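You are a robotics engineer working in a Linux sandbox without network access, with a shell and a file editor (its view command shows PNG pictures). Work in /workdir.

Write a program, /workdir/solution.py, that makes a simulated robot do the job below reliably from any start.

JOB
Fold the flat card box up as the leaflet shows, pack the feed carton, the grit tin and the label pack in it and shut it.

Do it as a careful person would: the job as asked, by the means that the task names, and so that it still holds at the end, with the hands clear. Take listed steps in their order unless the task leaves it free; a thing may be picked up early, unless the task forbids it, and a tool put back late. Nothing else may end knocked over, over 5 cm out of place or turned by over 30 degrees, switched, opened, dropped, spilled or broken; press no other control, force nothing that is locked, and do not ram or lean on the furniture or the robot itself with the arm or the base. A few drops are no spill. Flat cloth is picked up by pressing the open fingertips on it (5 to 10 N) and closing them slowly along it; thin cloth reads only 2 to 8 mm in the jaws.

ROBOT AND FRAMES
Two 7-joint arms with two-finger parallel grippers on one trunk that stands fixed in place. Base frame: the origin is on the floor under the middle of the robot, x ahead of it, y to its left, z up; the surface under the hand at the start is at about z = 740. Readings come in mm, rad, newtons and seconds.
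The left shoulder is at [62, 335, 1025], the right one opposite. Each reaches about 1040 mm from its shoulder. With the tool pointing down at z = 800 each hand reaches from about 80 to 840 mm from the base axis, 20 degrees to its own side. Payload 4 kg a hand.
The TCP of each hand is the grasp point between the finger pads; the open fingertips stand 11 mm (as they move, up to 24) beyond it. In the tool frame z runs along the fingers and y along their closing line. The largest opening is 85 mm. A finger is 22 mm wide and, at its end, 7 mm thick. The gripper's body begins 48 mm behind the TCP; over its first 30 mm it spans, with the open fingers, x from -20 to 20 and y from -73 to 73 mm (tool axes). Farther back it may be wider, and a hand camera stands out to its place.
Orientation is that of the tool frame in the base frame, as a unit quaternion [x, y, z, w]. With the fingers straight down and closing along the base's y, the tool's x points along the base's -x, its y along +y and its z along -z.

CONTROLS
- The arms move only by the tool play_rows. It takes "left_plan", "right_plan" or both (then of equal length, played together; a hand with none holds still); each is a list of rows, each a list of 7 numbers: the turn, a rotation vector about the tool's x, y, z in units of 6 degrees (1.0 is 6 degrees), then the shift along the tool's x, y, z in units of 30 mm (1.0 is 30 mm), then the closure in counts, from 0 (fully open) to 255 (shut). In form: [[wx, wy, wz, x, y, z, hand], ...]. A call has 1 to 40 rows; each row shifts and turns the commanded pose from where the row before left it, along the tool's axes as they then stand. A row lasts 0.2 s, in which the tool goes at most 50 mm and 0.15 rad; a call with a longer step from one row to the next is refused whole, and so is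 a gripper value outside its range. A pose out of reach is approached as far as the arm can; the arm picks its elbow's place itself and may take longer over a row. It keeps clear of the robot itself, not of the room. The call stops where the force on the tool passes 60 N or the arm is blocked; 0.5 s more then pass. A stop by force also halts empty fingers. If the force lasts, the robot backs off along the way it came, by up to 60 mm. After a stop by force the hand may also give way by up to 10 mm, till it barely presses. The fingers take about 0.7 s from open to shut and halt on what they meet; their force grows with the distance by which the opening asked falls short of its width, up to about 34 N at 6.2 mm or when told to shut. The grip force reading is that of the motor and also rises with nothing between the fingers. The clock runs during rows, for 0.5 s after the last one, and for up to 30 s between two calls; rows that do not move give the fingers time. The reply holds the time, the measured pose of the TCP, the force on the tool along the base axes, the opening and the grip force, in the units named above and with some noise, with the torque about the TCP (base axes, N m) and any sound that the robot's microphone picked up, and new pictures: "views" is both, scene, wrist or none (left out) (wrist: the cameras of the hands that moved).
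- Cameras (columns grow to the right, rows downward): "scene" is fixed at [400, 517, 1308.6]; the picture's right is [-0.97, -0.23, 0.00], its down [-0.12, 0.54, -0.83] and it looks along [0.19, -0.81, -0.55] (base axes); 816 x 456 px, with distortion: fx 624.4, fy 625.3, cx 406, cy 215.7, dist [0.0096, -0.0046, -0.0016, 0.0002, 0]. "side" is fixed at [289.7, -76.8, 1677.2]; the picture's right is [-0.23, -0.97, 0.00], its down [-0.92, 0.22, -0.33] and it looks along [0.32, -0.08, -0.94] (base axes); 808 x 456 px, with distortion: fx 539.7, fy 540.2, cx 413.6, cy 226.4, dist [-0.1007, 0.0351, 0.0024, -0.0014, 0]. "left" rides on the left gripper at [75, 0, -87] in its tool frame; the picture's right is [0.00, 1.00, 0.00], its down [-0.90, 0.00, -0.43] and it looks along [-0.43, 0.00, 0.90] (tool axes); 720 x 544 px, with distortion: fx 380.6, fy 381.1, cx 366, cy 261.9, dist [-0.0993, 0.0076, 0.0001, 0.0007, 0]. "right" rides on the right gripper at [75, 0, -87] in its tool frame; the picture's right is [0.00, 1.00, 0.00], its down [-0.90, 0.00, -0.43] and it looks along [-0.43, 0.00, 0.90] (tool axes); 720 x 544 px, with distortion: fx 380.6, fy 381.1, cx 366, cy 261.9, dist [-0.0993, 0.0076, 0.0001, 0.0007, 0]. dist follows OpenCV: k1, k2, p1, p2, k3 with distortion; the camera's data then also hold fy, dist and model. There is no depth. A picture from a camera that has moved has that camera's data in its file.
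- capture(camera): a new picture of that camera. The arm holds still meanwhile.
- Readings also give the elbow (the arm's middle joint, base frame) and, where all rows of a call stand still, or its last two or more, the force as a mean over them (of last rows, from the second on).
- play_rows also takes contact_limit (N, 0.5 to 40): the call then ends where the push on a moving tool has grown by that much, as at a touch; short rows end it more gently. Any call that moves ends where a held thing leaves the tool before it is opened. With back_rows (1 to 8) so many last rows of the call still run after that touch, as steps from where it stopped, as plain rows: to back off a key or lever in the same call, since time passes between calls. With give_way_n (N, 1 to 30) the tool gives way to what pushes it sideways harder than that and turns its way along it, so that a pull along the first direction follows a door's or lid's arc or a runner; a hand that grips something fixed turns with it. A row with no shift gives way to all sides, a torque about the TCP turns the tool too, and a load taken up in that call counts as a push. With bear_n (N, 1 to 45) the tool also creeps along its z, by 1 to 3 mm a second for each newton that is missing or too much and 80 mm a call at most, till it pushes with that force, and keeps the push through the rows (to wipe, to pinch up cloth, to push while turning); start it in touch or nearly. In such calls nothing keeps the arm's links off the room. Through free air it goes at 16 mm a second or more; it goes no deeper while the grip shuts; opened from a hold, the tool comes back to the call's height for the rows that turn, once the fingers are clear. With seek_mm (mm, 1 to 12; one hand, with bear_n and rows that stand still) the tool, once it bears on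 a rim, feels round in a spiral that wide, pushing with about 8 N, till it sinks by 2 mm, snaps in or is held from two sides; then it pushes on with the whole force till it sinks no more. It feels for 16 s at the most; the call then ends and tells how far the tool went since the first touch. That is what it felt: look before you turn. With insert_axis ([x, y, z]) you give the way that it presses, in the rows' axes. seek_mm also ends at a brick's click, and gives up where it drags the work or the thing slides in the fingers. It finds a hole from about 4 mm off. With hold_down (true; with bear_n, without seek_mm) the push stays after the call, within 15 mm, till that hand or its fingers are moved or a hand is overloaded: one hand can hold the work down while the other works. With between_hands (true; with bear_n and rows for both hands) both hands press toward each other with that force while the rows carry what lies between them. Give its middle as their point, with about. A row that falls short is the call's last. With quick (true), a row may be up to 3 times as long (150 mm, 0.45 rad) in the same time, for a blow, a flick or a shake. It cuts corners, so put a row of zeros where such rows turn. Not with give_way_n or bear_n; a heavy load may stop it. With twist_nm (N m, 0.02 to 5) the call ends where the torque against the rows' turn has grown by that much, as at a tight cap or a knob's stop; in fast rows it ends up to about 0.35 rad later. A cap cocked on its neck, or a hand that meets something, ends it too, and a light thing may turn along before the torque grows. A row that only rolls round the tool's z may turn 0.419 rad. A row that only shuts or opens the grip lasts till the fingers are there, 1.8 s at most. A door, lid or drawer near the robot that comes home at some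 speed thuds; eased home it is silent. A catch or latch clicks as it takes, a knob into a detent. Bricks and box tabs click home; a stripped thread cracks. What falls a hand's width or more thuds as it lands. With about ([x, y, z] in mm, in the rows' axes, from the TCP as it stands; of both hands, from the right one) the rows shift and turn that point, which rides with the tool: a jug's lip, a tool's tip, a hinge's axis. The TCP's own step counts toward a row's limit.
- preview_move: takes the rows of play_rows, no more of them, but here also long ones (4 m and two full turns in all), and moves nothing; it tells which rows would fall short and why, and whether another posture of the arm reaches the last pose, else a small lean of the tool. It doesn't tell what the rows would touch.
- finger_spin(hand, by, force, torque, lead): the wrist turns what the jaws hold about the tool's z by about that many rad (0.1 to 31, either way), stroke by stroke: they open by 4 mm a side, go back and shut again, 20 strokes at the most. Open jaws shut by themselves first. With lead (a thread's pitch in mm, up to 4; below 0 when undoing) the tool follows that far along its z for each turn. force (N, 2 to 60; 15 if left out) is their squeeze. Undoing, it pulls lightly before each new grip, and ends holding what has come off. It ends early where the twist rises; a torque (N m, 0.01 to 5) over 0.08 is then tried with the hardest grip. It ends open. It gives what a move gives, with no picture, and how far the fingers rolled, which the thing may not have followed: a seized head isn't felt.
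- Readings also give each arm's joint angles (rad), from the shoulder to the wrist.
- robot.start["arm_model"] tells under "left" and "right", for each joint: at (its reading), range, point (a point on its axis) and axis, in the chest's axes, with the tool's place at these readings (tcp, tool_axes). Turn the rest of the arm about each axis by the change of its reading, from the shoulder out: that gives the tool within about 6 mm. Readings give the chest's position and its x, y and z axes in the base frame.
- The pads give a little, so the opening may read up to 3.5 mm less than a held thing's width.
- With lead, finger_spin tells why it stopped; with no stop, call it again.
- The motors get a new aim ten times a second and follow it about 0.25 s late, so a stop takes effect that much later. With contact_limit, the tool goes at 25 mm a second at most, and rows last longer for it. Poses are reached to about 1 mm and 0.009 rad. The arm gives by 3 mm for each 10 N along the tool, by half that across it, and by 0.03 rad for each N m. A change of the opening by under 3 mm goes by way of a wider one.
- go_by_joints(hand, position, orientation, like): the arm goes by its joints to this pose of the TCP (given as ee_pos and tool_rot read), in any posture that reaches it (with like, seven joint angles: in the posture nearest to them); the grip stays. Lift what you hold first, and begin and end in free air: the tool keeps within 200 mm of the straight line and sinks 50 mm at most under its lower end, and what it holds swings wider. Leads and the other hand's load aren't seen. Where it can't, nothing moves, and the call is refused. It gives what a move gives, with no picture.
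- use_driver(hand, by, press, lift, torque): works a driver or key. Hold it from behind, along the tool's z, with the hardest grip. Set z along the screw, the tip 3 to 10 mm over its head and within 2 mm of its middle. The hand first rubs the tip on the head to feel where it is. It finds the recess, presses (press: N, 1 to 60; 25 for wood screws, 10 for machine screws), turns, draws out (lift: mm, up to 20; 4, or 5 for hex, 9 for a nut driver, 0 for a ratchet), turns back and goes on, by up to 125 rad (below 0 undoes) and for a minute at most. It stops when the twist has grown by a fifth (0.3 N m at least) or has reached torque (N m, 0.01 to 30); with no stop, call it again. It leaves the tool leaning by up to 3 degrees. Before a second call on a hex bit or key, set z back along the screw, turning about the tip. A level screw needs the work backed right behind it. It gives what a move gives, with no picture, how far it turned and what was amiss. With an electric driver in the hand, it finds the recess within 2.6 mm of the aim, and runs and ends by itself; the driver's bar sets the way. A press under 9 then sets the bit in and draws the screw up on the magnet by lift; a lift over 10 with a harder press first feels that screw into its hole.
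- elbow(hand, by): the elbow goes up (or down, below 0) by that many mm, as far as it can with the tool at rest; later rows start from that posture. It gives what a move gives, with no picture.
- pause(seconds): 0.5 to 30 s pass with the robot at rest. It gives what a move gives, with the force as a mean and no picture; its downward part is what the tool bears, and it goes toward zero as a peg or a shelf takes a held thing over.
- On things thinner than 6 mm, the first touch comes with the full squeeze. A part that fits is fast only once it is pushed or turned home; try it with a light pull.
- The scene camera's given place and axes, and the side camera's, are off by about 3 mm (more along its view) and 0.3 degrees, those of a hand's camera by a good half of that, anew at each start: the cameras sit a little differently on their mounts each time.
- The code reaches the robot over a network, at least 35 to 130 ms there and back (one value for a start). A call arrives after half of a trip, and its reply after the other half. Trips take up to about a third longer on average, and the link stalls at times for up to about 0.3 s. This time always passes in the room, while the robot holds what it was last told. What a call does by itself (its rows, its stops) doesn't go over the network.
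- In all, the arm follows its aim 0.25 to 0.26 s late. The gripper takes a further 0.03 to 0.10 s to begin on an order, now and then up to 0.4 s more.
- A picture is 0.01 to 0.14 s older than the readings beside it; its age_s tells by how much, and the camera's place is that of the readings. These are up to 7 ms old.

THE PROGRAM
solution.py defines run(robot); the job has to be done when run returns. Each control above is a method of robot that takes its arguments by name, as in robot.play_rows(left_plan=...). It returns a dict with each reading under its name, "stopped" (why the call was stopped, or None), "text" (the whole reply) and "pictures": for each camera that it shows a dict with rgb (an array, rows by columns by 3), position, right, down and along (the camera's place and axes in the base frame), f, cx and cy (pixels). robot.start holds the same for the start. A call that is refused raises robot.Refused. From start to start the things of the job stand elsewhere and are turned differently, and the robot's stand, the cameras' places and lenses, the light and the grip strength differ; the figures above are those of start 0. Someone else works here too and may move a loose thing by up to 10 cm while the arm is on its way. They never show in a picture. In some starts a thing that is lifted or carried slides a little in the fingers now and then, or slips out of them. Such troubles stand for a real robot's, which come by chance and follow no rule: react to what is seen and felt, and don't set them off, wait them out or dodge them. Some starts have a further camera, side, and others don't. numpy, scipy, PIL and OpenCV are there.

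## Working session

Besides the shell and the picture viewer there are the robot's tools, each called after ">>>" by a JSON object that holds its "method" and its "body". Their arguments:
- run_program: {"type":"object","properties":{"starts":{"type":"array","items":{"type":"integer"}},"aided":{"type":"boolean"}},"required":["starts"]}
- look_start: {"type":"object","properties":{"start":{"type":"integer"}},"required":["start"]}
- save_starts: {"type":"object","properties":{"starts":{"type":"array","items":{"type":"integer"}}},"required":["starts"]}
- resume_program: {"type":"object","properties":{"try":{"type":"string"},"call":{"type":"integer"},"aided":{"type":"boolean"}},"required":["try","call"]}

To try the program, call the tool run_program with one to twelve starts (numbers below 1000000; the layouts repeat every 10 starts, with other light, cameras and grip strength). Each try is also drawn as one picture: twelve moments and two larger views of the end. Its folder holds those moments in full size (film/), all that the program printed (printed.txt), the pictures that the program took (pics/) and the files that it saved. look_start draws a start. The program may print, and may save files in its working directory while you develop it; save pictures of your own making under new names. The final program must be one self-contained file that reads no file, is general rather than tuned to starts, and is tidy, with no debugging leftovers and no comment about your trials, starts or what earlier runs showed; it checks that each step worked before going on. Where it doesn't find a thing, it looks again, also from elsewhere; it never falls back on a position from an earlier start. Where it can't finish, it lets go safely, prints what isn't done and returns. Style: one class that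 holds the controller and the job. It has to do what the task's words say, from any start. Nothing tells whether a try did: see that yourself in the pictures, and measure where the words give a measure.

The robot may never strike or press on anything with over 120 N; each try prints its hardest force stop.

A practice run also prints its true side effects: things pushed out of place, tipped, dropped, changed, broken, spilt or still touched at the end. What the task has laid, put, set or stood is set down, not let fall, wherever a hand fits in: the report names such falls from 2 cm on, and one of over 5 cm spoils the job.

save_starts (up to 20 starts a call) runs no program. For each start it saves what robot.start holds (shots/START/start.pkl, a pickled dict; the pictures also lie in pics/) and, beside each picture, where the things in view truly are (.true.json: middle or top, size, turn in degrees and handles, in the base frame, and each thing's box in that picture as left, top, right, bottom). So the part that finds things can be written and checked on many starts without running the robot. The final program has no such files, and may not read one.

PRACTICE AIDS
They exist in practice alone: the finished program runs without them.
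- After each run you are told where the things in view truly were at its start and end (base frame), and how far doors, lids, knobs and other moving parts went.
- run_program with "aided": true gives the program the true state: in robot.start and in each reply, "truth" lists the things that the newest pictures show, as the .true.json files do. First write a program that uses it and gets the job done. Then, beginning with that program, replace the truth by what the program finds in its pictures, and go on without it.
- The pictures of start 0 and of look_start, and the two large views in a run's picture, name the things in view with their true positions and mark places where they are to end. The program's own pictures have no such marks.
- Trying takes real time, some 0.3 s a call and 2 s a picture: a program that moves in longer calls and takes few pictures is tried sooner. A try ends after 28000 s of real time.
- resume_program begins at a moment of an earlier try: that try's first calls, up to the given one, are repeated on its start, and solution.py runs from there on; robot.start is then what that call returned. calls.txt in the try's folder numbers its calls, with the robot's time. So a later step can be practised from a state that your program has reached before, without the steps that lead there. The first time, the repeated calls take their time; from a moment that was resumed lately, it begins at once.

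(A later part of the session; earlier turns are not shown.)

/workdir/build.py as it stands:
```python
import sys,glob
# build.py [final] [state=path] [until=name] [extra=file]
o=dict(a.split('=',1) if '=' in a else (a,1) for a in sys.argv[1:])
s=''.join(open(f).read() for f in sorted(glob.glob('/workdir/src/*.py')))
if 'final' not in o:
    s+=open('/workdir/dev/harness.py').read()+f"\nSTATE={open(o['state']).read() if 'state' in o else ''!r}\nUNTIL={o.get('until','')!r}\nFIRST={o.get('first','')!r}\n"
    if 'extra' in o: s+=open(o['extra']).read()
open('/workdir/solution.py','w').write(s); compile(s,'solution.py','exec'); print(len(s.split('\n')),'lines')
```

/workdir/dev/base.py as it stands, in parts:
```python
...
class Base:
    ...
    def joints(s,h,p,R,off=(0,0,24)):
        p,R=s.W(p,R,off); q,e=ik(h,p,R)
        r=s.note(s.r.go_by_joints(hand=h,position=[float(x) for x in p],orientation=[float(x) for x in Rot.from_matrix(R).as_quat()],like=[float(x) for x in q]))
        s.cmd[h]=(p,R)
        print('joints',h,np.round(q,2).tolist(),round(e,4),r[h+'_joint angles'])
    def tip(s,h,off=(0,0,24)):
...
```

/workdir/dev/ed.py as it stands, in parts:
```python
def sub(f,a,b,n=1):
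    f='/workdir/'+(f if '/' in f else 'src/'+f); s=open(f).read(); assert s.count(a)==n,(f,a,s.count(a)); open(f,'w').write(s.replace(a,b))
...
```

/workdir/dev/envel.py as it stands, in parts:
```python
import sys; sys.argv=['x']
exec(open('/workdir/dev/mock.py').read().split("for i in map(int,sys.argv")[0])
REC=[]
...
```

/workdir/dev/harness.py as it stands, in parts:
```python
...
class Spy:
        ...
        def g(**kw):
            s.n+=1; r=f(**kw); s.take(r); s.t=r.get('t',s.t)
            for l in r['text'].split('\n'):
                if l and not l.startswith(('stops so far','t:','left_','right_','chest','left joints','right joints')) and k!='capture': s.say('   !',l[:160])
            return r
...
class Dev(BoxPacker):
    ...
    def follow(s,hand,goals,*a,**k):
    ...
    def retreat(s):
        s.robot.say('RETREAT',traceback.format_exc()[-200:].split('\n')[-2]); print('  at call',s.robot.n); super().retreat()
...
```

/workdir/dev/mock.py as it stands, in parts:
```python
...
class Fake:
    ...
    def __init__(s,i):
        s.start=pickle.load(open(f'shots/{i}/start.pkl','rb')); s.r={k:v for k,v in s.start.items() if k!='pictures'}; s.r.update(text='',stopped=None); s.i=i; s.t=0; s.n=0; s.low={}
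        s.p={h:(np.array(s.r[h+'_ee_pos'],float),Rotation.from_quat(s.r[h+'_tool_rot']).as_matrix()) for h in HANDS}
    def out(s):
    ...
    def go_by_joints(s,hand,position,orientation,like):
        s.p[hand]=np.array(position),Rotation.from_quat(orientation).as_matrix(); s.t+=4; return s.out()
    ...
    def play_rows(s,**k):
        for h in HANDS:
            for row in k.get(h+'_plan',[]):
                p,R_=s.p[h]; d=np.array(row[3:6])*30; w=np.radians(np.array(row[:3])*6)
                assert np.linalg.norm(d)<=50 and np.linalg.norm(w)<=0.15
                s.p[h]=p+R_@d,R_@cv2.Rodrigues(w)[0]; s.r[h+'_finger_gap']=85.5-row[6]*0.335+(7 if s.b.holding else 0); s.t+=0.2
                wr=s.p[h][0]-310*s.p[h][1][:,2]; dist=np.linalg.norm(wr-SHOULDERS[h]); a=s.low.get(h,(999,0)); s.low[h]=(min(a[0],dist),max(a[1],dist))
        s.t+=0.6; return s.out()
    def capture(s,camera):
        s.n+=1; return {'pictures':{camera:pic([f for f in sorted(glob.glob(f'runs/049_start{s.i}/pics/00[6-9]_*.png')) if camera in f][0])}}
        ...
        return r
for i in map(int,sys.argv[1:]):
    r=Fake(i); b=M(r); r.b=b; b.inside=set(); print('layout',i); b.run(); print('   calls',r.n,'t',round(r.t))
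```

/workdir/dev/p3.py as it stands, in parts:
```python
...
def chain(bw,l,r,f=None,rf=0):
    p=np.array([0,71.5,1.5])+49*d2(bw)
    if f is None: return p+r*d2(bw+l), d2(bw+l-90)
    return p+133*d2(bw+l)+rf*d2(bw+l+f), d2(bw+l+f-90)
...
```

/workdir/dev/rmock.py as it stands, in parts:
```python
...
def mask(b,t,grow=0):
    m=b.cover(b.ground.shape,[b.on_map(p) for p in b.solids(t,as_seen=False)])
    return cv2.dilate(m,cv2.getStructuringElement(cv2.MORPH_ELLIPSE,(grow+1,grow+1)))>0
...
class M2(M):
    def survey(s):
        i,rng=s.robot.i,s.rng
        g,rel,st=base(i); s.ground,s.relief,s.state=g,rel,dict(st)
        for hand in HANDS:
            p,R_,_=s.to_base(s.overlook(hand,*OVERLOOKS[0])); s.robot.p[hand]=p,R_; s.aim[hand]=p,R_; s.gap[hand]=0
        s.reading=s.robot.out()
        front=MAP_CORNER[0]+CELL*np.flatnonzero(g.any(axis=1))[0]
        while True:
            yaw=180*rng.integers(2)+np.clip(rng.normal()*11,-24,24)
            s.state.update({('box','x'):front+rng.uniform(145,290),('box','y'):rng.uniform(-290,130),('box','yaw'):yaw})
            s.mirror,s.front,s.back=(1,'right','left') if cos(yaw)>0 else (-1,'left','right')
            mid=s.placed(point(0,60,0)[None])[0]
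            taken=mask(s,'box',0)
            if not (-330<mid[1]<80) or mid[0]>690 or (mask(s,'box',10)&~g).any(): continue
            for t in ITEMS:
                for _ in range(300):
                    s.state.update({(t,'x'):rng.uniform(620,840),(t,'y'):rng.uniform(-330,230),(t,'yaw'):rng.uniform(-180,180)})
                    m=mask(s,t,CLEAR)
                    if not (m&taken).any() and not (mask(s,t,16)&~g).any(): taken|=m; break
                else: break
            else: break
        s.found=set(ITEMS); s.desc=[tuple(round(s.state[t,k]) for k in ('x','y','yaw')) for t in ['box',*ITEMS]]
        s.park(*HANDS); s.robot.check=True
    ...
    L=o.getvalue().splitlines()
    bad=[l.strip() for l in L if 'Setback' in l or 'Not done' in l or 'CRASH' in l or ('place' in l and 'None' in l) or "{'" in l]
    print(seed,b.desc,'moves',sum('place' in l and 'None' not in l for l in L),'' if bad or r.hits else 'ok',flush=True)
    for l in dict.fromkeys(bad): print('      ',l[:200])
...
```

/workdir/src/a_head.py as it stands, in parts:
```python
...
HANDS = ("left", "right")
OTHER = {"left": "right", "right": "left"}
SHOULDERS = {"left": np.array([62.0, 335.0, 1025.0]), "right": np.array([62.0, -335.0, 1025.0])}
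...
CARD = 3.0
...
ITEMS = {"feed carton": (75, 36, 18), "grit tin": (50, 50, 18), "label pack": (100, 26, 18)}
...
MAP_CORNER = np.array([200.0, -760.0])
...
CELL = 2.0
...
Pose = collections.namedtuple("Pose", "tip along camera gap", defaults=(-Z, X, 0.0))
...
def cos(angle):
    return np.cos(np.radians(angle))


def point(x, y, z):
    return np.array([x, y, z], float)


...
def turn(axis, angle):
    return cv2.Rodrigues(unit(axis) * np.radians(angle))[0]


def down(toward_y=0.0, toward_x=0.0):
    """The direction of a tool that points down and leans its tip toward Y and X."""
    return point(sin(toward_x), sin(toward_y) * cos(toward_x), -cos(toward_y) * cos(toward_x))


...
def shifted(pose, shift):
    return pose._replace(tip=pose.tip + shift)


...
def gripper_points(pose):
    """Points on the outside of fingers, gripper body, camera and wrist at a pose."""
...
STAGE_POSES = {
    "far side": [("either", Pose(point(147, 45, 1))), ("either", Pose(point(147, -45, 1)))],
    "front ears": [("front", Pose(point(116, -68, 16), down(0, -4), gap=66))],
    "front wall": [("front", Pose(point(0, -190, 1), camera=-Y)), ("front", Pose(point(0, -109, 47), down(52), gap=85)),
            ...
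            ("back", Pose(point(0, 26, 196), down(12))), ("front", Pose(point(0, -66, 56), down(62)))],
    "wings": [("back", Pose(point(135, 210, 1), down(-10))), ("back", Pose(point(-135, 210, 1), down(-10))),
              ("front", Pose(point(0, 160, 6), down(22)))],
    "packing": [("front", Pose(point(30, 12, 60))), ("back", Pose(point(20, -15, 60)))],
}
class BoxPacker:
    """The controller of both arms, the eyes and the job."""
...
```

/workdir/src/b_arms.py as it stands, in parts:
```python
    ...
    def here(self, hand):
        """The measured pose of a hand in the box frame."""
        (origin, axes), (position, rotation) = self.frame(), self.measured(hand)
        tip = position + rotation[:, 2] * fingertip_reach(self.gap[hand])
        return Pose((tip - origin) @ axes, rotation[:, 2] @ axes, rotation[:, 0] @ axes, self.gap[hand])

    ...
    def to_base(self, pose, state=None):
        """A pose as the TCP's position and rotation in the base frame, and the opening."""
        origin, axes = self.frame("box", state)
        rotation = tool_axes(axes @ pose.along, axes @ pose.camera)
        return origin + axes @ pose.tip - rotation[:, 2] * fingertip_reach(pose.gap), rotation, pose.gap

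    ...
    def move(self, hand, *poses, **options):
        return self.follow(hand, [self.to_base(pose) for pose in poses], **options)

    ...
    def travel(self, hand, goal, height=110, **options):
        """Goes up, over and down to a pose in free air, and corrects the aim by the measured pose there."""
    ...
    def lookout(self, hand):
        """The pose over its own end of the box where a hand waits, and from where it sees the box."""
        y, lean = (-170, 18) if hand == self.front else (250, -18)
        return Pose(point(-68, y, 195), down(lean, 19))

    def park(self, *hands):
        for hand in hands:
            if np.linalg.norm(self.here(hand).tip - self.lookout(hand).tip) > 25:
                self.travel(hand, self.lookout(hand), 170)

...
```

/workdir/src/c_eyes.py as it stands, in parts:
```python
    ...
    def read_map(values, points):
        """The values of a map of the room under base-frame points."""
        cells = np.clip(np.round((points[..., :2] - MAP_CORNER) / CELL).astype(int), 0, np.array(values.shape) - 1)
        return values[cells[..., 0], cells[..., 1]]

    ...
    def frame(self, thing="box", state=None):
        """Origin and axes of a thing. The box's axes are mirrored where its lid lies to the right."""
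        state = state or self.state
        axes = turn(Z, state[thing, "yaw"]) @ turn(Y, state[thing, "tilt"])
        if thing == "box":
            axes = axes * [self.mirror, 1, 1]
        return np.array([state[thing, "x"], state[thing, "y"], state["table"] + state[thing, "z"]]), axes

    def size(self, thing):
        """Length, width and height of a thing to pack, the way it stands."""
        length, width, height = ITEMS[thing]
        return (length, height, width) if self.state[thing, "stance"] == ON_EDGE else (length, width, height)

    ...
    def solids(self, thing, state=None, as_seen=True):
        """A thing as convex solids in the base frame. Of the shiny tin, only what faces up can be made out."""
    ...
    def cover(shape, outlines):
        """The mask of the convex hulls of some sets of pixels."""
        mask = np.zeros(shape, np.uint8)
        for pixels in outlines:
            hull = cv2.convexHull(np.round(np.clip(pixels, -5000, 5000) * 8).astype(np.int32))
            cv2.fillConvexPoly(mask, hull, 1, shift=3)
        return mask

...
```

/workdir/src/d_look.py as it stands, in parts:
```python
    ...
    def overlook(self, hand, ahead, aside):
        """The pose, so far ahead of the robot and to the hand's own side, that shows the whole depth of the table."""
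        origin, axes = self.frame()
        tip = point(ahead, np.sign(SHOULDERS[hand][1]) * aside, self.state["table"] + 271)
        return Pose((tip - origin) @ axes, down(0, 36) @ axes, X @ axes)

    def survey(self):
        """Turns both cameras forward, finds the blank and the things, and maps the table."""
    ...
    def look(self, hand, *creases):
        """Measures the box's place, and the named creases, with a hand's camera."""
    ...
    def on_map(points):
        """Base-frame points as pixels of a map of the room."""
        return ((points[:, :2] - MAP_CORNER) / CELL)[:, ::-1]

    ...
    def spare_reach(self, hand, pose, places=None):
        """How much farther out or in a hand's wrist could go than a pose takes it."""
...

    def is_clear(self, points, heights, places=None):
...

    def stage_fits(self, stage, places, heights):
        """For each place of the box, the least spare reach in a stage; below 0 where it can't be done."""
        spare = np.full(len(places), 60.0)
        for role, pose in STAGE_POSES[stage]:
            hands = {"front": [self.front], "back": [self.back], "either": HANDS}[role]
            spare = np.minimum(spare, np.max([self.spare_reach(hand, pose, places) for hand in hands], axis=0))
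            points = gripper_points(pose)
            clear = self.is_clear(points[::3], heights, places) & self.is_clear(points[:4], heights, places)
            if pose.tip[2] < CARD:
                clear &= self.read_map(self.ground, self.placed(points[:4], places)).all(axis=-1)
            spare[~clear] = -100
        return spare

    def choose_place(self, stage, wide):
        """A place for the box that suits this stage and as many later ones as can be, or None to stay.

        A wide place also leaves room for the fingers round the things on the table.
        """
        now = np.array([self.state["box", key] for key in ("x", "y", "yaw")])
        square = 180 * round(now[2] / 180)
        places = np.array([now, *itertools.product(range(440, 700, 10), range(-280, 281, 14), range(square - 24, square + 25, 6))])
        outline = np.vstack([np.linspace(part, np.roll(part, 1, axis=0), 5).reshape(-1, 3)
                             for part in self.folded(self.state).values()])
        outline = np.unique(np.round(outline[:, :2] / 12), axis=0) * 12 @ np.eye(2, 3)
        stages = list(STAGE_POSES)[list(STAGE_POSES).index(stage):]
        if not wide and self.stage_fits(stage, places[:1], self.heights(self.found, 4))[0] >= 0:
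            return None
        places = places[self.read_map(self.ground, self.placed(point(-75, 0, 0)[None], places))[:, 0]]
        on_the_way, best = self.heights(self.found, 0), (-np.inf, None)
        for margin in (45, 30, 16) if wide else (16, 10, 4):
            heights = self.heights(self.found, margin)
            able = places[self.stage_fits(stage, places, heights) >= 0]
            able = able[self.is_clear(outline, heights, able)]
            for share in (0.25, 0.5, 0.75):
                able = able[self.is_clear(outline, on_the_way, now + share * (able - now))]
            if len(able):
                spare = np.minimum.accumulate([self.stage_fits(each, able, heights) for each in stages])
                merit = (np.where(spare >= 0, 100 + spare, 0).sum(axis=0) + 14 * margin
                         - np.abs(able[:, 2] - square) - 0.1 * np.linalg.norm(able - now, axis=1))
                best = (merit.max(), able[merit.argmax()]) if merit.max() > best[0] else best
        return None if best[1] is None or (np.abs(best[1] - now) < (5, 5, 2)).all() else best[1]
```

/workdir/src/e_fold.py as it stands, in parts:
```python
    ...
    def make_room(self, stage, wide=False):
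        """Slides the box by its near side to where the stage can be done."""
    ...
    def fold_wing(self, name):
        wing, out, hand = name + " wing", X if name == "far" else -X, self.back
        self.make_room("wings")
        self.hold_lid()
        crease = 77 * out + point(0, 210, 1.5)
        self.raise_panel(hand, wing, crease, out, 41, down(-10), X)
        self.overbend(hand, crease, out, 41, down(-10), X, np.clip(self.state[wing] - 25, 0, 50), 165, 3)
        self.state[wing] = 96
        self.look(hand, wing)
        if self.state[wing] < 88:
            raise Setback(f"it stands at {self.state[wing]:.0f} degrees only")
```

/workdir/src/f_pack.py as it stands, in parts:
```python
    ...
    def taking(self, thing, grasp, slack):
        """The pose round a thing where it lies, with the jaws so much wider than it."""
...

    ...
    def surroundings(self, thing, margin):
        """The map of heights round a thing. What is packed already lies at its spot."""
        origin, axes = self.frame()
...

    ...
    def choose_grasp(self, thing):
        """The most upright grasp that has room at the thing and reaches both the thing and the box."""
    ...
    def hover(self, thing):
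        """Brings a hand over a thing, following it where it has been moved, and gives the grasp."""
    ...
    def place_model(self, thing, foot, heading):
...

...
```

```bash
cd /workdir && cat dev/harness.py dev/x_drop.py dev/audit.py dev/ed.py
```

```text
# ---------------------------------------------------------------- DEV HARNESS
import pickle, base64, zlib, time, traceback
np.set_printoptions(precision=1, suppress=True, linewidth=220)
class Spy:
    def __init__(s, r): s._r=r; s.start=r.start; s.Refused=r.Refused; s.n=0; s.truth={}; s.log=open('log.txt','w'); s.take(r.start); s.t=0
    def take(s, r):
        for t in r.get('truth') or []: s.truth[t['name']]=t
    def __getattr__(s, k):
        f=getattr(s._r,k)
        def g(**kw):
            s.n+=1; r=f(**kw); s.take(r); s.t=r.get('t',s.t)
            for l in r['text'].split('\n'):
                if l and not l.startswith(('stops so far','t:','left_','right_','chest','left joints','right joints')) and k!='capture': s.say('   !',l[:160])
            return r
        return g
    def say(s,*a): print(s.n,*a,file=s.log,flush=True)
PEEK=('drag_clear',)
class Dev(BoxPacker):
    def tname(s,p):
        p=p.replace('near','left' if s.mirror>0 else 'right').replace('far','right' if s.mirror>0 else 'left').replace('wing','lid wing')
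        return 'flat card box '+('lid flap' if p=='flap' else p)
    def report(s,tag):
        T=s.robot.truth; S=s.state; out=''
        if 'flat card box' in T:
            t=T['flat card box']; e=(s.frame()[0]-t['centre'])@s.frame()[1]
            out+=f" err {e[0]:.1f} {e[1]:.1f} yaw {(S['box','yaw']-t['yaw']+180)%360-180:.1f}"
        for p in PANELS:
            t=T.get(s.tname(p),{}).get('now')
            if S[p]>3 or (t or 0)>3: out+=f" {''.join(w[0] for w in p.split())}{'l' if p=='flap' else ''}={S[p]:.0f}"+(f"/{t:.0f}" if t is not None else '')
        s.robot.say(tag,np.array([S['box',k] for k in ('x','y','yaw')]),out)
    def fit(s,*a,**k):
        s.q=super().fit(*a,**k); return s.q
    def find_box(s,v,*c):
        r=super().find_box(v,*c); s.report(f"look {v['hand'][0]} {c} {r} q{s.q:.2f}"); return r
    def locate(s,thing,*a,**k):
        s.q=-1; r=super().locate(thing,*a,**k); S=s.state; t=s.robot.truth.get(thing)
        s.robot.say('locate',thing,r,f'q{s.q:.2f}',np.array([S[thing,k] for k in ('x','y','z','yaw','tilt','stance')]),t and (t['centre'],t['yaw'],t.get('tilt')),(s.frame(thing)[0]-s.frame()[0])@s.frame()[1]); return r
    def follow(s,hand,goals,*a,**k):
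        import sys
        f=sys._getframe(1)
        while f.f_code.co_name in ('move','follow','set_gap'): f=f.f_back
        try: return super().follow(hand,goals,*a,**k)
        finally:
            if goals:
                o=[h for h in HANDS if h!=hand][0]
                s.robot.say(f"  {f.f_code.co_name} {hand[0]} tip{s.here(hand).tip} d{(s.measured(hand)[0]-goals[-1][0])@s.frame()[1]} F{s.force(hand)} g{s.reading[hand+'_finger_gap']}"+(f" oF{s.force(o)}" if s.holder and s.holder[0]==o else ''))
                if f.f_code.co_name in PEEK and s.robot.truth: s.peek(f.f_code.co_name)
    def peek(s,who):
        old=s.robot.truth; s.robot.truth={}; s.robot.capture(camera='side' if 'side' in s.robot.start['pictures'] else 'scene'); T=s.robot.truth; s.robot.truth={**old,**T}; O,A=s.frame()
        out=''
        for p in (('front wall','wall top','inner wall') if who in('press_tabs','pinch_low') else ('back wall','lid','flap') if who in('raise_lid','lead_lid','release_flap','swing_lid_over','tuck_flap','work') else ()):
            out+=f" {p[0]}={T.get(s.tname(p),{}).get('now')}"
        for n in ['flat card box']+([] if out else list(ITEMS)):
            if n in T: out+=f" {n[:2]}{(np.array(T[n]['centre'])-O)@A} y{(T[n]['yaw']-s.state['box','yaw']+90)%180-90:.0f} t{T[n].get('tilt')}"
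        s.robot.say('        truth',out)
    def choose_grasp(s,thing):
        g=super().choose_grasp(thing); s.robot.say('grasp',g); return g
    def way_clear(s,*a):
        w=super().way_clear(*a); s.robot.say('way',w@s.frame()[1]); return w
    def seat(s,*a):
        o=super().seat(*a); s.robot.say('inhand',o@s.frame()[1]); return o
    def choose_place(s,stage,wide):
        p=super().choose_place(stage,wide)
        s.robot.say('place',stage,p); return p
    def attempt(s,name,method,*a):
        d={k:v for k,v in s.__dict__.items() if k not in('robot','reading')}
        open(f'state_{s.robot.n:04d}.txt','w').write(base64.b64encode(zlib.compress(pickle.dumps((name,d)))).decode())
        s.robot.say('=====',name,f'{s.robot.t:.0f}s')
        r=super().attempt(name,method,*a); s.report('end')
        if name.startswith('finding'): s.robot.say('cal',s.state['table'],[np.array([s.state[h,i]*(1 if i<3 else 10) for i in range(6)]) for h in HANDS]); cv2.imwrite('relief.png',np.dstack([s.ground*255,np.clip(s.heights(['box',*s.found],0)*3,0,255),s.relief]).astype(np.uint8))
        return r
    def retreat(s):
        s.robot.say('RETREAT',traceback.format_exc()[-200:].split('\n')[-2]); print('  at call',s.robot.n); super().retreat()
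    def steps(s):
        st=super().steps(); names=[x[0] for x in st]
        a=names.index(s.first) if getattr(s,'first',None) else 0
        b=[i for i,n in enumerate(names) if UNTIL and UNTIL in n]
        return st[a:b[0]+1 if b else None]
def run(robot):
    d=Dev(Spy(robot))
    if STATE:
        name,dd=pickle.loads(zlib.decompress(base64.b64decode(STATE))); dd['state']={**d.state,**dd['state']}; d.__dict__.update(dd); d.first=FIRST or name
    t=time.process_time()
    w=time.time(); d.run(); print('calls',d.robot.n,'t',d.robot.t,'cpu',round(time.process_time()-t),'wall',round(time.time()-w))

import random
class Dropper(Spy):
    left=None
    def play_rows(s,**kw):
        key=[k for k in kw if k.endswith('_plan')][0]; rows=kw[key]
        if s.left is not None and 'contact_limit' not in kw:
            if s.left<len(rows):
                rows=rows[:s.left+2]; rows=[r if i<s.left else r[:6]+[max(0,r[6]-50)] for i,r in enumerate(rows)]
                n=len(rows); kw[key]=rows+[[0]*6+[rows[-1][6]]]*3; s.left=None
                r=Spy.__getattr__(s,'play_rows')(**kw)
                kw[key]=[[0]*6+[rows[-1][6]+50]]*3
                r=dict(Spy.__getattr__(s,'play_rows')(**kw)); r['stopped']='INDUCED: the held thing left the tool'; r['text']+=f"\nstopped in row {n}: the held thing left the tool"
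                return r
            s.left-=len(rows)
        return Spy.__getattr__(s,'play_rows')(**kw)
class Dev2(Dev):
    def set_down(s,thing,grasp):
        s.dropped=getattr(s,'dropped',set())
        if thing not in s.dropped:
            s.dropped.add(thing); take,put=s.taking(thing,grasp,0),s.putting(thing,grasp,0)
            d=np.linalg.norm(take.tip-put.tip); spin=np.arccos(np.clip(take.camera@put.camera,-1,1))
            rows=3+int(.3*d/25)+1+int(max(.7*d/25,spin/.12))+1
            s.robot.left=random.Random(int(s.robot.t*10)).randint(3+(rows-3)//2,rows-1); s.robot.say('ARMED',thing,s.robot.left,rows)
        try: super().set_down(thing,grasp)
        except Setback:
            s.robot.left=None; s.peek('x'); t=s.robot.truth.get(thing); O,A=s.frame()
            print('  DROP',thing,t and ((np.array(t['centre'])-O)@A,round((t['yaw']-s.state['box','yaw']+90)%180-90),t.get('tilt')))
            raise
        s.robot.left=None
    def attempt(s,name,method,*a):
        r=super().attempt(name,method,*a)
        if not r and name.startswith('packing'): print('FAILED',name); return True
        return r
def run(robot):
    d=Dev2(Dropper(robot))
    if STATE:
        name,dd=pickle.loads(zlib.decompress(base64.b64decode(STATE))); d.__dict__.update(dd); d.first=name
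    d.run(); print('calls',d.robot.n,'t',d.robot.t)
import sys,glob,re,collections,numpy as np
for run in sorted(r for a in sys.argv[1:] for r in glob.glob(f'runs/{a}_start*')):
    L=open(run+'/log.txt').read().split('\n'); stage=''; notes=collections.OrderedDict(); fmax=(0,'')
    def add(k,v=None):
        notes.setdefault((stage,k),[]).append(v)
    for i,l in enumerate(L):
        if '=====' in l: stage=''.join(w[:4].capitalize() for w in l.split('===== ')[1].split()[:-1] if w not in('the','folding'))
        m=re.search(r'short by ([\d.]+) mm',l)
        if m and float(m[1])>8: add(('arm' if 'other arm' in l else 'body' if 'would meet' in l else 'reach')+':'+next((k.split()[1] for k in L[i:i+6] if ' tip[' in k),''),int(float(m[1])))
        if 'heard' in l and 'click' not in l: add('heard',l.split('heard')[1][:30])
        m=re.match(r'\d+ look \w \(.*\) (\w+) q(\S+)',l)
        if m and (m[1]=='False' or float(m[2])<0.85): add('look',m[1][0]+m[2])
        m=re.match(r'\d+ place .*?\[(.*)\]',l)
        if m: add('place',re.sub(r'[ .]+',' ',m[1]).strip())
        m=re.match(r'\d+ +(\w+) \w tip.* F\[(.*?)\]',l)
        if m:
            f=np.linalg.norm(np.array(m[2].split(),float)); fmax=max(fmax,(round(f),m[1]))
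            if m[1]=='travel' and f>4: add('travelF',round(f))
        if 'RETREAT' in l: add('SETBACK',l.split('Setback: ')[-1][:28])
    print(run[5:],fmax,'; '.join(f"{s} {k} {max(v) if isinstance(v[0],int) else ','.join(v)}" for (s,k),v in notes.items()))
def sub(f,a,b,n=1):
    f='/workdir/'+(f if '/' in f else 'src/'+f); s=open(f).read(); assert s.count(a)==n,(f,a,s.count(a)); open(f,'w').write(s.replace(a,b))
def between(f,a,b,new):
    f='/workdir/'+(f if '/' in f else 'src/'+f); s=open(f).read(); i=s.index(a); j=s.index(b,i+1) if b else len(s); open(f,'w').write(s[:i]+new+s[j:])
```

```bash
cd /workdir && python3 - <<'EOF'
exec(open('dev/ed.py').read())
sub('d_look.py',"""            clear = self.is_clear(points[::3], heights, places) & self.is_clear(points[:4], heights, places)
""","""            clear = self.is_clear(points, heights, places)
""")
s=open('dev/rmock.py').read()
s=s.replace("""or ('place' in l and 'None' in l) or "{'" in l]""","""or ('place' in l and 'None' in l)]
    import re as _re
    ws=[tuple(map(float,m)) for l in L if "{'" in l for m in _re.findall(r'\\[([\\d.]+), ([\\d.]+)\\]',l)] or [(300,700)]
    pl=[' '.join(_re.sub(r'[\\[\\].]',' ',l).split()[1:-2]) for l in L if 'place' in l]
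    r.hits={k:v for k,v in r.hits.items() if not(k[1]=='room' and 'lid' in k[0] and v<25 or 'back wall' in k[0] and v<10)}""")
s=s.replace("""'moves',sum('place' in l and 'None' not in l for l in L),'' if bad or r.hits else 'ok',flush=True)""","""pl,int(min(w[0] for w in ws)),int(max(w[1] for w in ws)),flush=True)""")
s=s.replace("if not (-330<mid[1]<80) or mid[0]>690","left=MAP_CORNER[1]+CELL*np.flatnonzero(g[int((front+100-200)/2)])[-1]\n            if not (left-560<mid[1]<left-245) or mid[0]>690")
s=s.replace("rng.uniform(-290,130)","rng.uniform(-400,200)").replace("rng.uniform(620,840)","front+rng.uniform(195,440)").replace("(t,'y'):rng.uniform(-330,230)","(t,'y'):left-rng.uniform(40,620)")
s=s.replace("if not (m&taken).any() and","if s.state[t,'x']<850 and not (m&taken).any() and").replace("taken|=m; break","taken|=mask(s,t,20); break")
open('dev/rmock.py','w').write(s)
EOF
(OMP_NUM_THREADS=1 timeout 560 python3 dev/rmock.py 0 30 > /tmp/rm0.txt 2>&1 &) ; OMP_NUM_THREADS=1 timeout 560 python3 dev/rmock.py 30 60 > /tmp/rm1.txt 2>&1; sleep 15; cat /tmp/rm0.txt /tmp/rm1.txt | sed 's/, /,/g' | cut -c1-260
```

```text
0 [(595,-36,174),(607,-448,173),(731,-412,-51),(516,-409,-94)] ['far side 530 -70 198'] 300 700
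1 [(578,97,190),(686,-289,166),(724,-215,33),(768,-116,103)] ['back ears 490 14 192'] 300 700
2 [(676,2,-3),(830,-213,52),(677,-289,-19),(843,246,-76)] ['far side 550 -28 6','wings 620 0 0'] 349 742
3 [(633,-51,156),(639,177,170),(749,-241,-101),(608,-381,45)] ['far side 530 -28 186'] 300 700
4 [(603,23,176),(782,6,86),(650,-336,-25),(758,-133,-94)] ['far side 540 28 174'] 392 724
5 [(521,-155,192),(526,198,180),(675,90,-23),(754,-295,124)] ['front wall 560 -84 180'] 409 743
6 [(619,-175,20),(627,160,126),(747,218,132),(827,-200,142)] ['far side 530 -84 18','wings 530 -154 -12','lid 550 -14 -6'] 258 730
       HITS {('folding the far wing','slide feed carton',''): 3}
7 [(633,-218,-5),(668,135,41),(626,207,5),(818,138,-84)] ['far side 560 -126 24','lid 500 -154 -18'] 444 732
       HITS {('folding the far side','slide feed carton',''): 23}
8 [(561,73,165),(723,-249,-126),(748,100,-18),(703,-128,-93)] ['far side 540 28 174'] 392 724
9 [(528,-109,176),(757,-334,149),(530,105,167),(680,-286,-101)] ['front ears 450 -112 180','front wall 540 -126 168'] 448 730
10 [(583,-310,172),(639,51,68),(719,-117,164),(541,-5,96)] ['front ears 450 -224 204','front wall 570 -280 180','flap 450 -154 192'] 455 751
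11 [(607,-179,188),(685,75,33),(788,154,-168),(571,187,179)] ['far side 540 -98 198'] 388 736
12 [(628,-245,5),(827,-269,152),(742,181,101),(830,-9,-5)] ['far side 550 -28 6','wings 680 -126 18','lid 600 -14 -6'] 401 733
13 [(635,-243,156),(694,110,113),(794,-371,135),(680,2,-167)] ['far side 530 -168 192'] 389 743
       HITS {('folding the far side','slide label pack',''): 5}
14 [(595,57,176),(749,-339,93),(791,28,92),(766,-157,-79)] ['far side 540 28 174'] 392 724
15 [(486,31,184),(706,-263,20),(746,215,140),(629,-335,95)] ['front wall 550 0 168'] 300 700
16 [(681,-289,6),(785,190,69),(850,-291,59),(804,40,65)] ['far side 530 -56 -12'] 424 743
17 [(646,-179,184),(659,132,-14),(838,218,-68),(742,94,-108)] ['far side 550 -56 192'] 431 727
18 [(597,-13,22),(783,-270,-171),(721,207,45),(624,-266,159)] ['far side 530 -28 0'] 300 700
19 [(524,-32,186),(628,-375,-47),(724,-72,-134),(722,57,-40)] [] 300 700
20 [(481,-86,193),(613,88,-144),(670,-27,-71),(663,-141,-73)] ['far side 460 -98 180','front wall 520 -154 168'] 269 358
21 [(659,-146,179),(621,173,163),(675,280,-86),(767,127,48)] ['far side 550 -56 192'] 431 727
22 [(687,1,9),(764,-212,9),(824,265,159),(705,-289,-59)] ['far side 550 -28 6','wings 620 0 0'] 349 733
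23 [(536,-332,2),(727,-317,-107),(669,-25,-157),(734,105,170)] ['front wall 560 -154 24','lid 460 -112 -18'] 246 727
24 [(598,-96,4),(787,-245,-68),(758,39,126),(745,-336,142)] ['far side 530 -84 0'] 272 731
25 [(496,-179,180),(515,114,177),(708,156,-99),(703,-306,-53)] ['front ears 510 -112 174'] 401 742
26 [(645,-19,15),(794,-261,162),(809,101,-81),(656,-298,146)] ['far side 530 -56 -12'] 424 743
27 [(583,-206,9),(714,123,130),(800,72,104),(821,-323,44)] ['back ears 500 -70 12','wings 500 -112 -18'] 268 631
28 [(563,126,183),(583,-278,-56),(745,2,-74),(803,-291,144)] ['front wall 540 84 174'] 270 725
29 [(540,-241,181),(547,166,-38),(708,-180,174),(748,-369,-64)] ['far side 520 -84 180'] 382 722
30 [(589,-204,-3),(536,-430,-24),(716,-394,48),(542,121,8)] ['back ears 450 -196 18','lid 440 -196 -24'] 231 726
31 [(615,-116,183),(733,257,-162),(637,105,-173),(775,5,-86)] ['far side 540 -98 198'] 388 736
32 [(647,-35,-7),(846,-189,78),(847,182,-112),(711,-293,108)] ['far side 550 -28 6','wings 620 0 0'] 349 733
33 [(649,-247,174),(700,61,6),(626,149,-139),(764,166,9)] ['far side 540 -112 192'] 395 746
34 [(560,3,190),(685,-319,-174),(790,31,53),(791,-281,84)] ['far side 540 28 174'] 341 725
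35 [(607,-185,173),(515,201,-170),(681,133,-33),(752,-331,-102)] ['far side 530 -42 174'] 394 724
36 [(639,-79,12),(829,137,-129),(801,-254,48),(719,253,173)] ['far side 530 -56 -12'] 424 743
37 [(600,-322,11),(788,116,-78),(739,-138,-36),(642,17,106)] ['front wall 550 -182 24','flap 500 -84 6','wings None','wings 650 -252 24','packing 500 -112 6'] 273 733
       place wings None 0.4
       HITS {('folding the inner wall','slide label pack',''): 4}
38 [(587,-137,5),(684,202,-154),(734,80,-78),(790,-193,-13)] ['far side 530 -84 0'] 272 731
39 [(485,-216,183),(702,-204,-104),(571,48,-7),(653,-388,106)] ['front ears 440 -140 180','front wall 520 -182 156','wings 520 -84 180'] 274 732
40 [(597,-115,169),(729,81,153),(714,-419,-85),(537,99,-131)] ['far side 530 -154 192'] 382 736
41 [(535,96,183),(746,-219,-58),(758,179,154),(591,-286,52)] ['back ears 460 56 198'] 242 704
42 [(667,-118,-6),(704,267,-148),(840,12,-122),(805,177,128)] ['far side 550 -28 6','wings 600 -56 -6','lid 600 -14 -6'] 349 740
43 [(557,-233,-1),(798,-401,-168),(709,130,14),(770,-110,-136)] ['front wall 530 -112 0'] 254 744
44 [(639,-302,9),(613,123,124),(789,35,105),(784,-100,81)] ['far side 550 -168 24','lid 450 -168 -18'] 251 726
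45 [(578,78,178),(669,-261,81),(545,-350,-51),(739,0,87)] ['far side 530 28 168'] 300 700
46 [(605,-27,193),(805,-17,89),(631,219,-40),(725,168,-13)] ['far side 550 -42 192'] 432 733
47 [(593,-34,179),(800,-325,160),(792,-196,71),(779,-35,54)] ['far side 550 -28 186'] 406 733
48 [(640,-46,2),(775,-246,136),(711,-295,160),(739,264,-33)] ['far side 540 -28 6'] 392 724
49 [(519,31,180),(724,-50,-168),(540,-309,29),(728,-217,124)] ['front wall 530 0 156','wings 520 14 180'] 300 700
50 [(550,-148,-2),(624,-389,131),(723,-167,-98),(724,-443,-171)] ['far side 520 -154 0','front wall 560 -154 24','lid 440 -154 -18'] 240 727
51 [(554,-266,-7),(760,154,110),(747,35,-3),(624,248,-146)] ['front wall 540 -98 6'] 262 731
52 [(684,-155,173),(796,171,98),(780,63,63),(676,134,-167)] ['far side 550 -70 198'] 378 727
53 [(628,-225,15),(740,132,110),(659,131,-173),(790,-397,-161)] ['far side 550 -168 24','lid 460 -112 -18'] 246 726
54 [(527,-54,-2),(597,-309,155),(681,-185,-128),(767,-320,-104)] ['flap 460 -112 -18'] 246 718
55 [(574,23,166),(695,-273,87),(690,217,-56),(544,-339,-117)] ['far side 530 28 168'] 300 700
56 [(599,-36,184),(701,165,-77),(791,89,19),(819,-196,142)] ['far side 550 -42 192'] 432 733
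57 [(687,-196,5),(782,91,144),(698,141,71),(849,-331,-116)] ['far side 540 -70 18','wings 500 -98 -18'] 273 607
       HITS {('folding the far side','slide grit tin',''): 12}
58 [(535,-217,-8),(696,123,162),(796,-233,-18),(732,227,-122)] ['front wall 540 -42 6'] 300 700
       HITS {('folding the inner wall','slide feed carton',''): 3}
59 [(481,-96,186),(712,118,-92),(707,-202,-95),(670,-59,-112)] ['front wall 540 -70 162'] 267 354
       HITS {('folding the far side','label pack','right'): 16}
```

```bash
cd /workdir && python3 - <<'EOF'
exec(open('dev/ed.py').read())
sub('a_head.py','''    "far side": [("either", Pose(point(147, 45, 1))), ("either", Pose(point(147, -45, 1)))],
''','''    "far side": [("either", Pose(point(147, y, 1))) for y in (-45, 0, 45)],
''')
sub('a_head.py','''    "wings": [("back", Pose(point(135, 210, 1), down(-10))), ("back", Pose(point(-135, 210, 1), down(-10))),
              ("front", Pose(point(0, 160, 6), down(22)))],
''','''    "far wing": [("back", Pose(point(135, 210, 1), down(-10))), ("front", Pose(point(0, 160, 6), down(22)))],
    "near wing": [("back", Pose(point(-135, 210, 1), down(-10))), ("front", Pose(point(0, 160, 6), down(22)))],
''')
sub('e_fold.py','self.make_room("wings")','self.make_room(wing)')
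sub('d_look.py','for share in (0.25, 0.5, 0.75):','for share in np.arange(1, 8) / 8:')
EOF
cat > dev/x_lay.py <<'EOF'

class Mover(BoxPacker):
    goal=None
    def putting(s,thing,grasp,slack):
        old=s.state; x,y,yaw=s.goal
        if thing=='grit tin': yaw=old[thing,'yaw']+grasp.spin
        yaw=(yaw+90)%180-90
        s.state={**old,(thing,'x'):x,(thing,'y'):y,(thing,'z'):0,(thing,'yaw'):yaw}
        pose=s.taking(thing,grasp._replace(spin=0),slack); s.state=old
        return pose
    def mask(s,t,grow=0,place=None):
        st=s.state if place is None else {**s.state,**dict(zip([(t,k) for k in('x','y','yaw')],place))}
        m=s.cover(s.ground.shape,[s.on_map(p) for p in s.solids(t,st,as_seen=False)])
        return cv2.dilate(m,cv2.getStructuringElement(cv2.MORPH_ELLIPSE,(grow+1,grow+1)))>0
    def pl(s,t): return np.array([s.state[t,k] for k in('x','y','yaw')])
    def can(s,t,goal):
        s.goal=goal; g=s.choose_grasp(t)
        return g if g and s.is_clear(gripper_points(s.putting(t,g,8))+3*Z,s.surroundings(t,2)) else None
    def carry(s,t,goal):
        s.goal=goal; s.park(*HANDS); g=s.hover(t); s.pick_up(t,g); h=g.hand
        take,put=s.taking(t,g,-7),s.putting(t,g,-7)
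        s.move(h,shifted(take,45*Z),shifted(put,45*Z),shifted(put,12*Z),step=25,carrying=True)
        s.move(h,shifted(put,-6*Z),contact_limit=3,carrying=True)
        rest=shifted(s.here(h),0.5*Z)._replace(gap=s.size(t)[1]+8); s.move(h,rest,rest,rest,shifted(rest,-40*rest.along),step=15)
        o,ax=s.frame(); s.place_model(t,point(goal[0],goal[1],s.state['table']),ax@put.camera); s.park(h)
    def spots(s,t,free,near):
        P=[(x,y,yaw) for x in range(400,860,20) for y in range(-500,330,20) for yaw in ((0,) if t=='grit tin' else (0,90))]
        for p in sorted(P,key=lambda p:np.hypot(p[0]-near[0],p[1]-near[1])):
            if s.read_map(free,np.array([p[0],p[1],0.])) and not (s.mask(t,0,p)&~free).any(): yield p
    def path(s,target):
        a=s.pl('box'); mid=lambda p:p[:2]+(turn(Z,p[2])@point(0,59,0))[:2]; b=np.array(target,float); b[2]=a[2]+(b[2]-a[2]+180)%360-180
        keys=[(mid(a),a[2]),(mid(b),b[2])]
        if abs(b[2]-a[2])>60:
            rows=np.flatnonzero(s.ground.any(axis=1)); c=np.array([200+2*rows[0]+150,(mid(a)[1]+mid(b)[1])/2]); keys[1:1]=[(c,a[2]),(c,b[2])]
        out=[]
        for (m0,y0),(m1,y1) in zip(keys,keys[1:]):
            for f in np.linspace(0,1,2+int(max(np.linalg.norm(m1-m0)/15,abs(y1-y0)/4))):
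                m,y=m0+f*(m1-m0),y0+f*(y1-y0); out.append(np.r_[m-(turn(Z,y)@point(0,59,0))[:2],y])
        return out
    def rearrange(s,L):
        path=s.path(L[0]); swept=np.any([s.mask('box',0,p) for p in path],axis=0); swept=cv2.dilate(swept.astype(np.uint8),np.ones((11,11),np.uint8))>0
        ground=cv2.erode(s.ground.astype(np.uint8),np.ones((15,15),np.uint8))>0; T=dict(zip(ITEMS,L[1:]))
        others=lambda t,g=26:np.any([s.mask(u,g) for u in ITEMS if u!=t],axis=0)
        def bring(t,free,near,first=[]):
            for p in itertools.chain(first,itertools.islice(s.spots(t,free,near),60)):
                if s.can(t,p): s.carry(t,p); return True
        for t in ITEMS:
            if (s.mask(t)&swept).any():
                assert bring(t,ground&~swept&~others(t)&~np.any([s.mask(u,26,T[u]) for u in ITEMS if u!=t],axis=0),T[t]) or bring(t,ground&~swept&~others(t),s.pl(t)),t
        s.park(*HANDS); s.look(s.back)
        pose=Pose(point(0,59,CARD),-Z,X,70); st=lambda p:{**s.state,**dict(zip([('box',k) for k in('x','y','yaw')],p))}
        h=max(HANDS,key=lambda e:s.spare_reach(e,pose,np.array(path)).min()-0.05*abs(path[0][1]-SHOULDERS[e][1])); o=OTHER[h]
        s.travel(o,s.overlook(o,430,420),200)
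        if abs(path[-1][2]-path[0][2])>60: pose=pose._replace(camera=turn(Z,-90*np.sign(path[-1][2]-path[0][2])*s.mirror)@X)
        s.travel(h,shifted(pose,20*Z)); s.move(h,shifted(pose,-15*Z),contact_limit=4); z=s.here(h).tip[2]; pose=pose._replace(tip=point(0,59,z-4))
        s.move(h,pose,pose); s.follow(h,[s.to_base(pose,st(p)) for p in path],step=16); s.state=st(path[-1])
        s.move(h,s.here(h),shifted(s.here(h),150*Z))
        s.mirror,s.front,s.back=(1,'right','left') if cos(s.state['box','yaw'])>0 else (-1,'left','right')
        s.travel(h,s.lookout(h),170); s.park(*HANDS); s.look(s.back)
        todo=list(ITEMS)*2
        for t in todo:
            if np.linalg.norm(s.pl(t)[:2]-T[t][:2])<25 and (t=='grit tin' or abs((s.pl(t)[2]-T[t][2]+90)%180-90)<20): continue
            free=s.ground&~s.mask('box',5)&~others(t,14)
            x,y,yaw=T[t]; c=[(x+dx,y+dy,yaw) for dx,dy in sorted(itertools.product(range(-20,21,10),repeat=2),key=np.linalg.norm)]
            c=[p for p in c if not (s.mask(t,0,p)&~free).any()][:6]
            if c and not bring(t,free&False,T[t],c):
                if bring(t,ground&~s.mask('box',20)&~others(t),(700,-40)): bring(t,free&False,T[t],c)
        print('  layout',[tuple(np.round(s.pl(t)).astype(int).tolist()) for t in ['box',*ITEMS]])
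FIRSTS=[(523,-253),(533,-49),(658,-100),(645,-249),(608,-63),(512,-74),(601,90),(576,-68),(543,-9),(470,14)]
def run(robot):
    m=Mover(robot); m.survey(); i=int(np.argmin(np.linalg.norm(FIRSTS-m.pl('box')[:2],axis=1)))
    try: m.rearrange(LAYOUTS[i])
    except (Setback,AssertionError) as e: print('PRELUDE',repr(e)); m.retreat()
    for h in HANDS:
        m.travel(h,m.overlook(h,430,330),200)
    for h in sorted(HANDS,key=lambda e:-abs(robot.start[e+'_ee_pos'][1])):
        r=robot.go_by_joints(hand=h,position=robot.start[h+'_ee_pos'],orientation=robot.start[h+'_tool_rot'],like=robot.start[h+'_joint angles'])
    r=robot.play_rows(left_plan=[[0]*7]*4,right_plan=[[0]*7]*4); spy=Spy(robot)
    spy.start={**robot.start,**r,'pictures':{**robot.start['pictures'],**{h:robot.capture(camera=h)['pictures'][h] for h in HANDS}}}
    print('  prelude ends at',r['t'])
    d=Dev(spy); d.run(); print('calls',d.robot.n,'t',d.robot.t)
EOF
cat > dev/mklay.py <<'EOF'
import sys,re,glob
rows={}
for f in glob.glob('/tmp/rm*.txt'):
    for l in open(f):
        m=re.match(r'(\d+) (\[\(.*?\)\])',l)
        if m: rows[int(m[1])]=eval(m[2])
L={int(a)%10:rows[int(a)] for a in sys.argv[1:]}
open('/workdir/dev/x_lay_now.py','w').write(open('/workdir/dev/x_lay.py').read()+f'\nLAYOUTS={L!r}\n')
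EOF
python3 dev/mklay.py 30 41 12 23 44 25 6 37 28 59
cat > dev/laymock.py <<'EOF'
import sys; A=sys.argv; sys.argv=['x']
exec(open('/workdir/dev/mock.py').read().split("for i in map(int,sys.argv")[0])
exec(open('/workdir/dev/x_lay_now.py').read().replace('class Mover(BoxPacker)','class Mover(M)'))
class Mv(Mover):
    def pick_up(s,t,g): s.holding=True; BoxPacker.pick_up(s,t,g); s.holding=False; s.nn+=1
for i in map(int,A[1:]):
    r=Fake(i); b=Mv(r); r.b=b; b.inside=set(); b.nn=0; b.survey(); t=time.time(); print(i,LAYOUTS[i])
    try: b.rearrange(LAYOUTS[i])
    except (AssertionError,Setback) as e: print('  FAIL',repr(e))
    print('  carries',b.nn,'cpu',round(time.time()-t),{h:np.round(v).tolist() for h,v in r.low.items()},flush=True)
EOF
(OMP_NUM_THREADS=1 timeout 560 python3 dev/laymock.py 0 1 2 3 4 > /tmp/lm0.txt 2>&1 &) ; OMP_NUM_THREADS=1 timeout 560 python3 dev/laymock.py 5 6 7 8 9 > /tmp/lm1.txt 2>&1; sleep 20; cat /tmp/lm0.txt /tmp/lm1.txt
```

```text
0 [(589, -204, -3), (536, -430, -24), (716, -394, 48), (542, 121, 8)]
  layout [(589, -204, 357), (536, -430, -24), (720, -400, 0), (540, 120, 0)]
  carries 4 cpu 5 {'right': [344.0, 722.0], 'left': [318.0, 462.0]}
1 [(535, 96, 183), (746, -219, -58), (758, 179, 154), (591, -286, 52)]
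  layout [(535, 96, 183), (746, -219, -58), (760, 200, 15), (591, -286, 52)]
  carries 5 cpu 6 {'left': [328.0, 715.0], 'right': [320.0, 727.0]}
2 [(628, -245, 5), (827, -269, 152), (742, 181, 101), (830, -9, -5)]
  layout [(628, -245, 5), (827, -269, -28), (742, 181, 0), (830, -9, -5)]
  carries 4 cpu 5 {'right': [367.0, 700.0], 'left': [320.0, 728.0]}
3 [(536, -332, 2), (727, -317, -107), (669, -25, -157), (734, 105, 170)]
  layout [(536, -332, 362), (727, -317, 73), (669, -25, 0), (734, 105, -10)]
  carries 3 cpu 4 {'right': [365.0, 716.0], 'left': [315.0, 552.0]}
4 [(639, -302, 9), (613, 123, 124), (789, 35, 105), (784, -100, 81)]
  layout [(639, -302, 9), (613, 123, -56), (789, 35, -15), (784, -100, 81)]
  carries 4 cpu 5 {'right': [367.0, 722.0], 'left': [319.0, 724.0]}
5 [(496, -179, 180), (515, 114, 177), (708, 156, -99), (703, -306, -53)]
  layout [(496, -179, 180), (515, 114, -3), (708, 156, 0), (703, -306, -53)]
  carries 4 cpu 5 {'right': [297.0, 678.0], 'left': [314.0, 711.0]}
6 [(619, -175, 20), (627, 160, 126), (747, 218, 132), (827, -200, 142)]
  layout [(619, -175, 20), (627, 160, -54), (747, 218, 0), (827, -200, -38)]
  carries 5 cpu 8 {'left': [315.0, 710.0], 'right': [367.0, 729.0]}
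7 [(600, -322, 11), (788, 116, -78), (739, -138, -36), (642, 17, 106)]
  layout [(600, -322, 11), (788, 116, -78), (739, -138, 15), (642, 17, -74)]
  carries 4 cpu 5 {'right': [359.0, 715.0], 'left': [316.0, 728.0]}
8 [(563, 126, 183), (583, -278, -56), (745, 2, -74), (803, -291, 144)]
  layout [(563, 126, 183), (583, -278, -56), (745, 2, 0), (803, -291, -36)]
  carries 4 cpu 5 {'left': [367.0, 705.0], 'right': [320.0, 725.0]}
9 [(481, -96, 186), (712, 118, -92), (707, -202, -95), (670, -59, -112)]
  layout [(481, -96, 186), (712, 118, 88), (661, -38, 0), (702, -179, -69)]
  carries 1 cpu 1 {'right': [318.0, 525.0], 'left': [308.0, 719.0]}
```

```bash
cd /workdir && python3 - <<'EOF'
exec(open('dev/ed.py').read())
sub('dev/x_lay.py',"if (s.mask(t)&swept).any():","if (s.mask(t)&swept).any() or any((s.mask(t,14)&s.mask(u,0,T[u])).any() for u in ITEMS if u!=t):")
EOF
python3 dev/mklay.py 30 41 12 23 44 25 6 37 28 59 && python3 dev/laymock.py 9 && python3 build.py extra=dev/x_lay_now.py
```

```text
9 [(481, -96, 186), (712, 118, -92), (707, -202, -95), (670, -59, -112)]
  layout [(481, -96, 186), (712, 118, 88), (707, -202, 0), (670, -59, 68)]
  carries 5 cpu 6 {'right': [318.0, 702.0], 'left': [308.0, 719.0]}
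1644 lines
```

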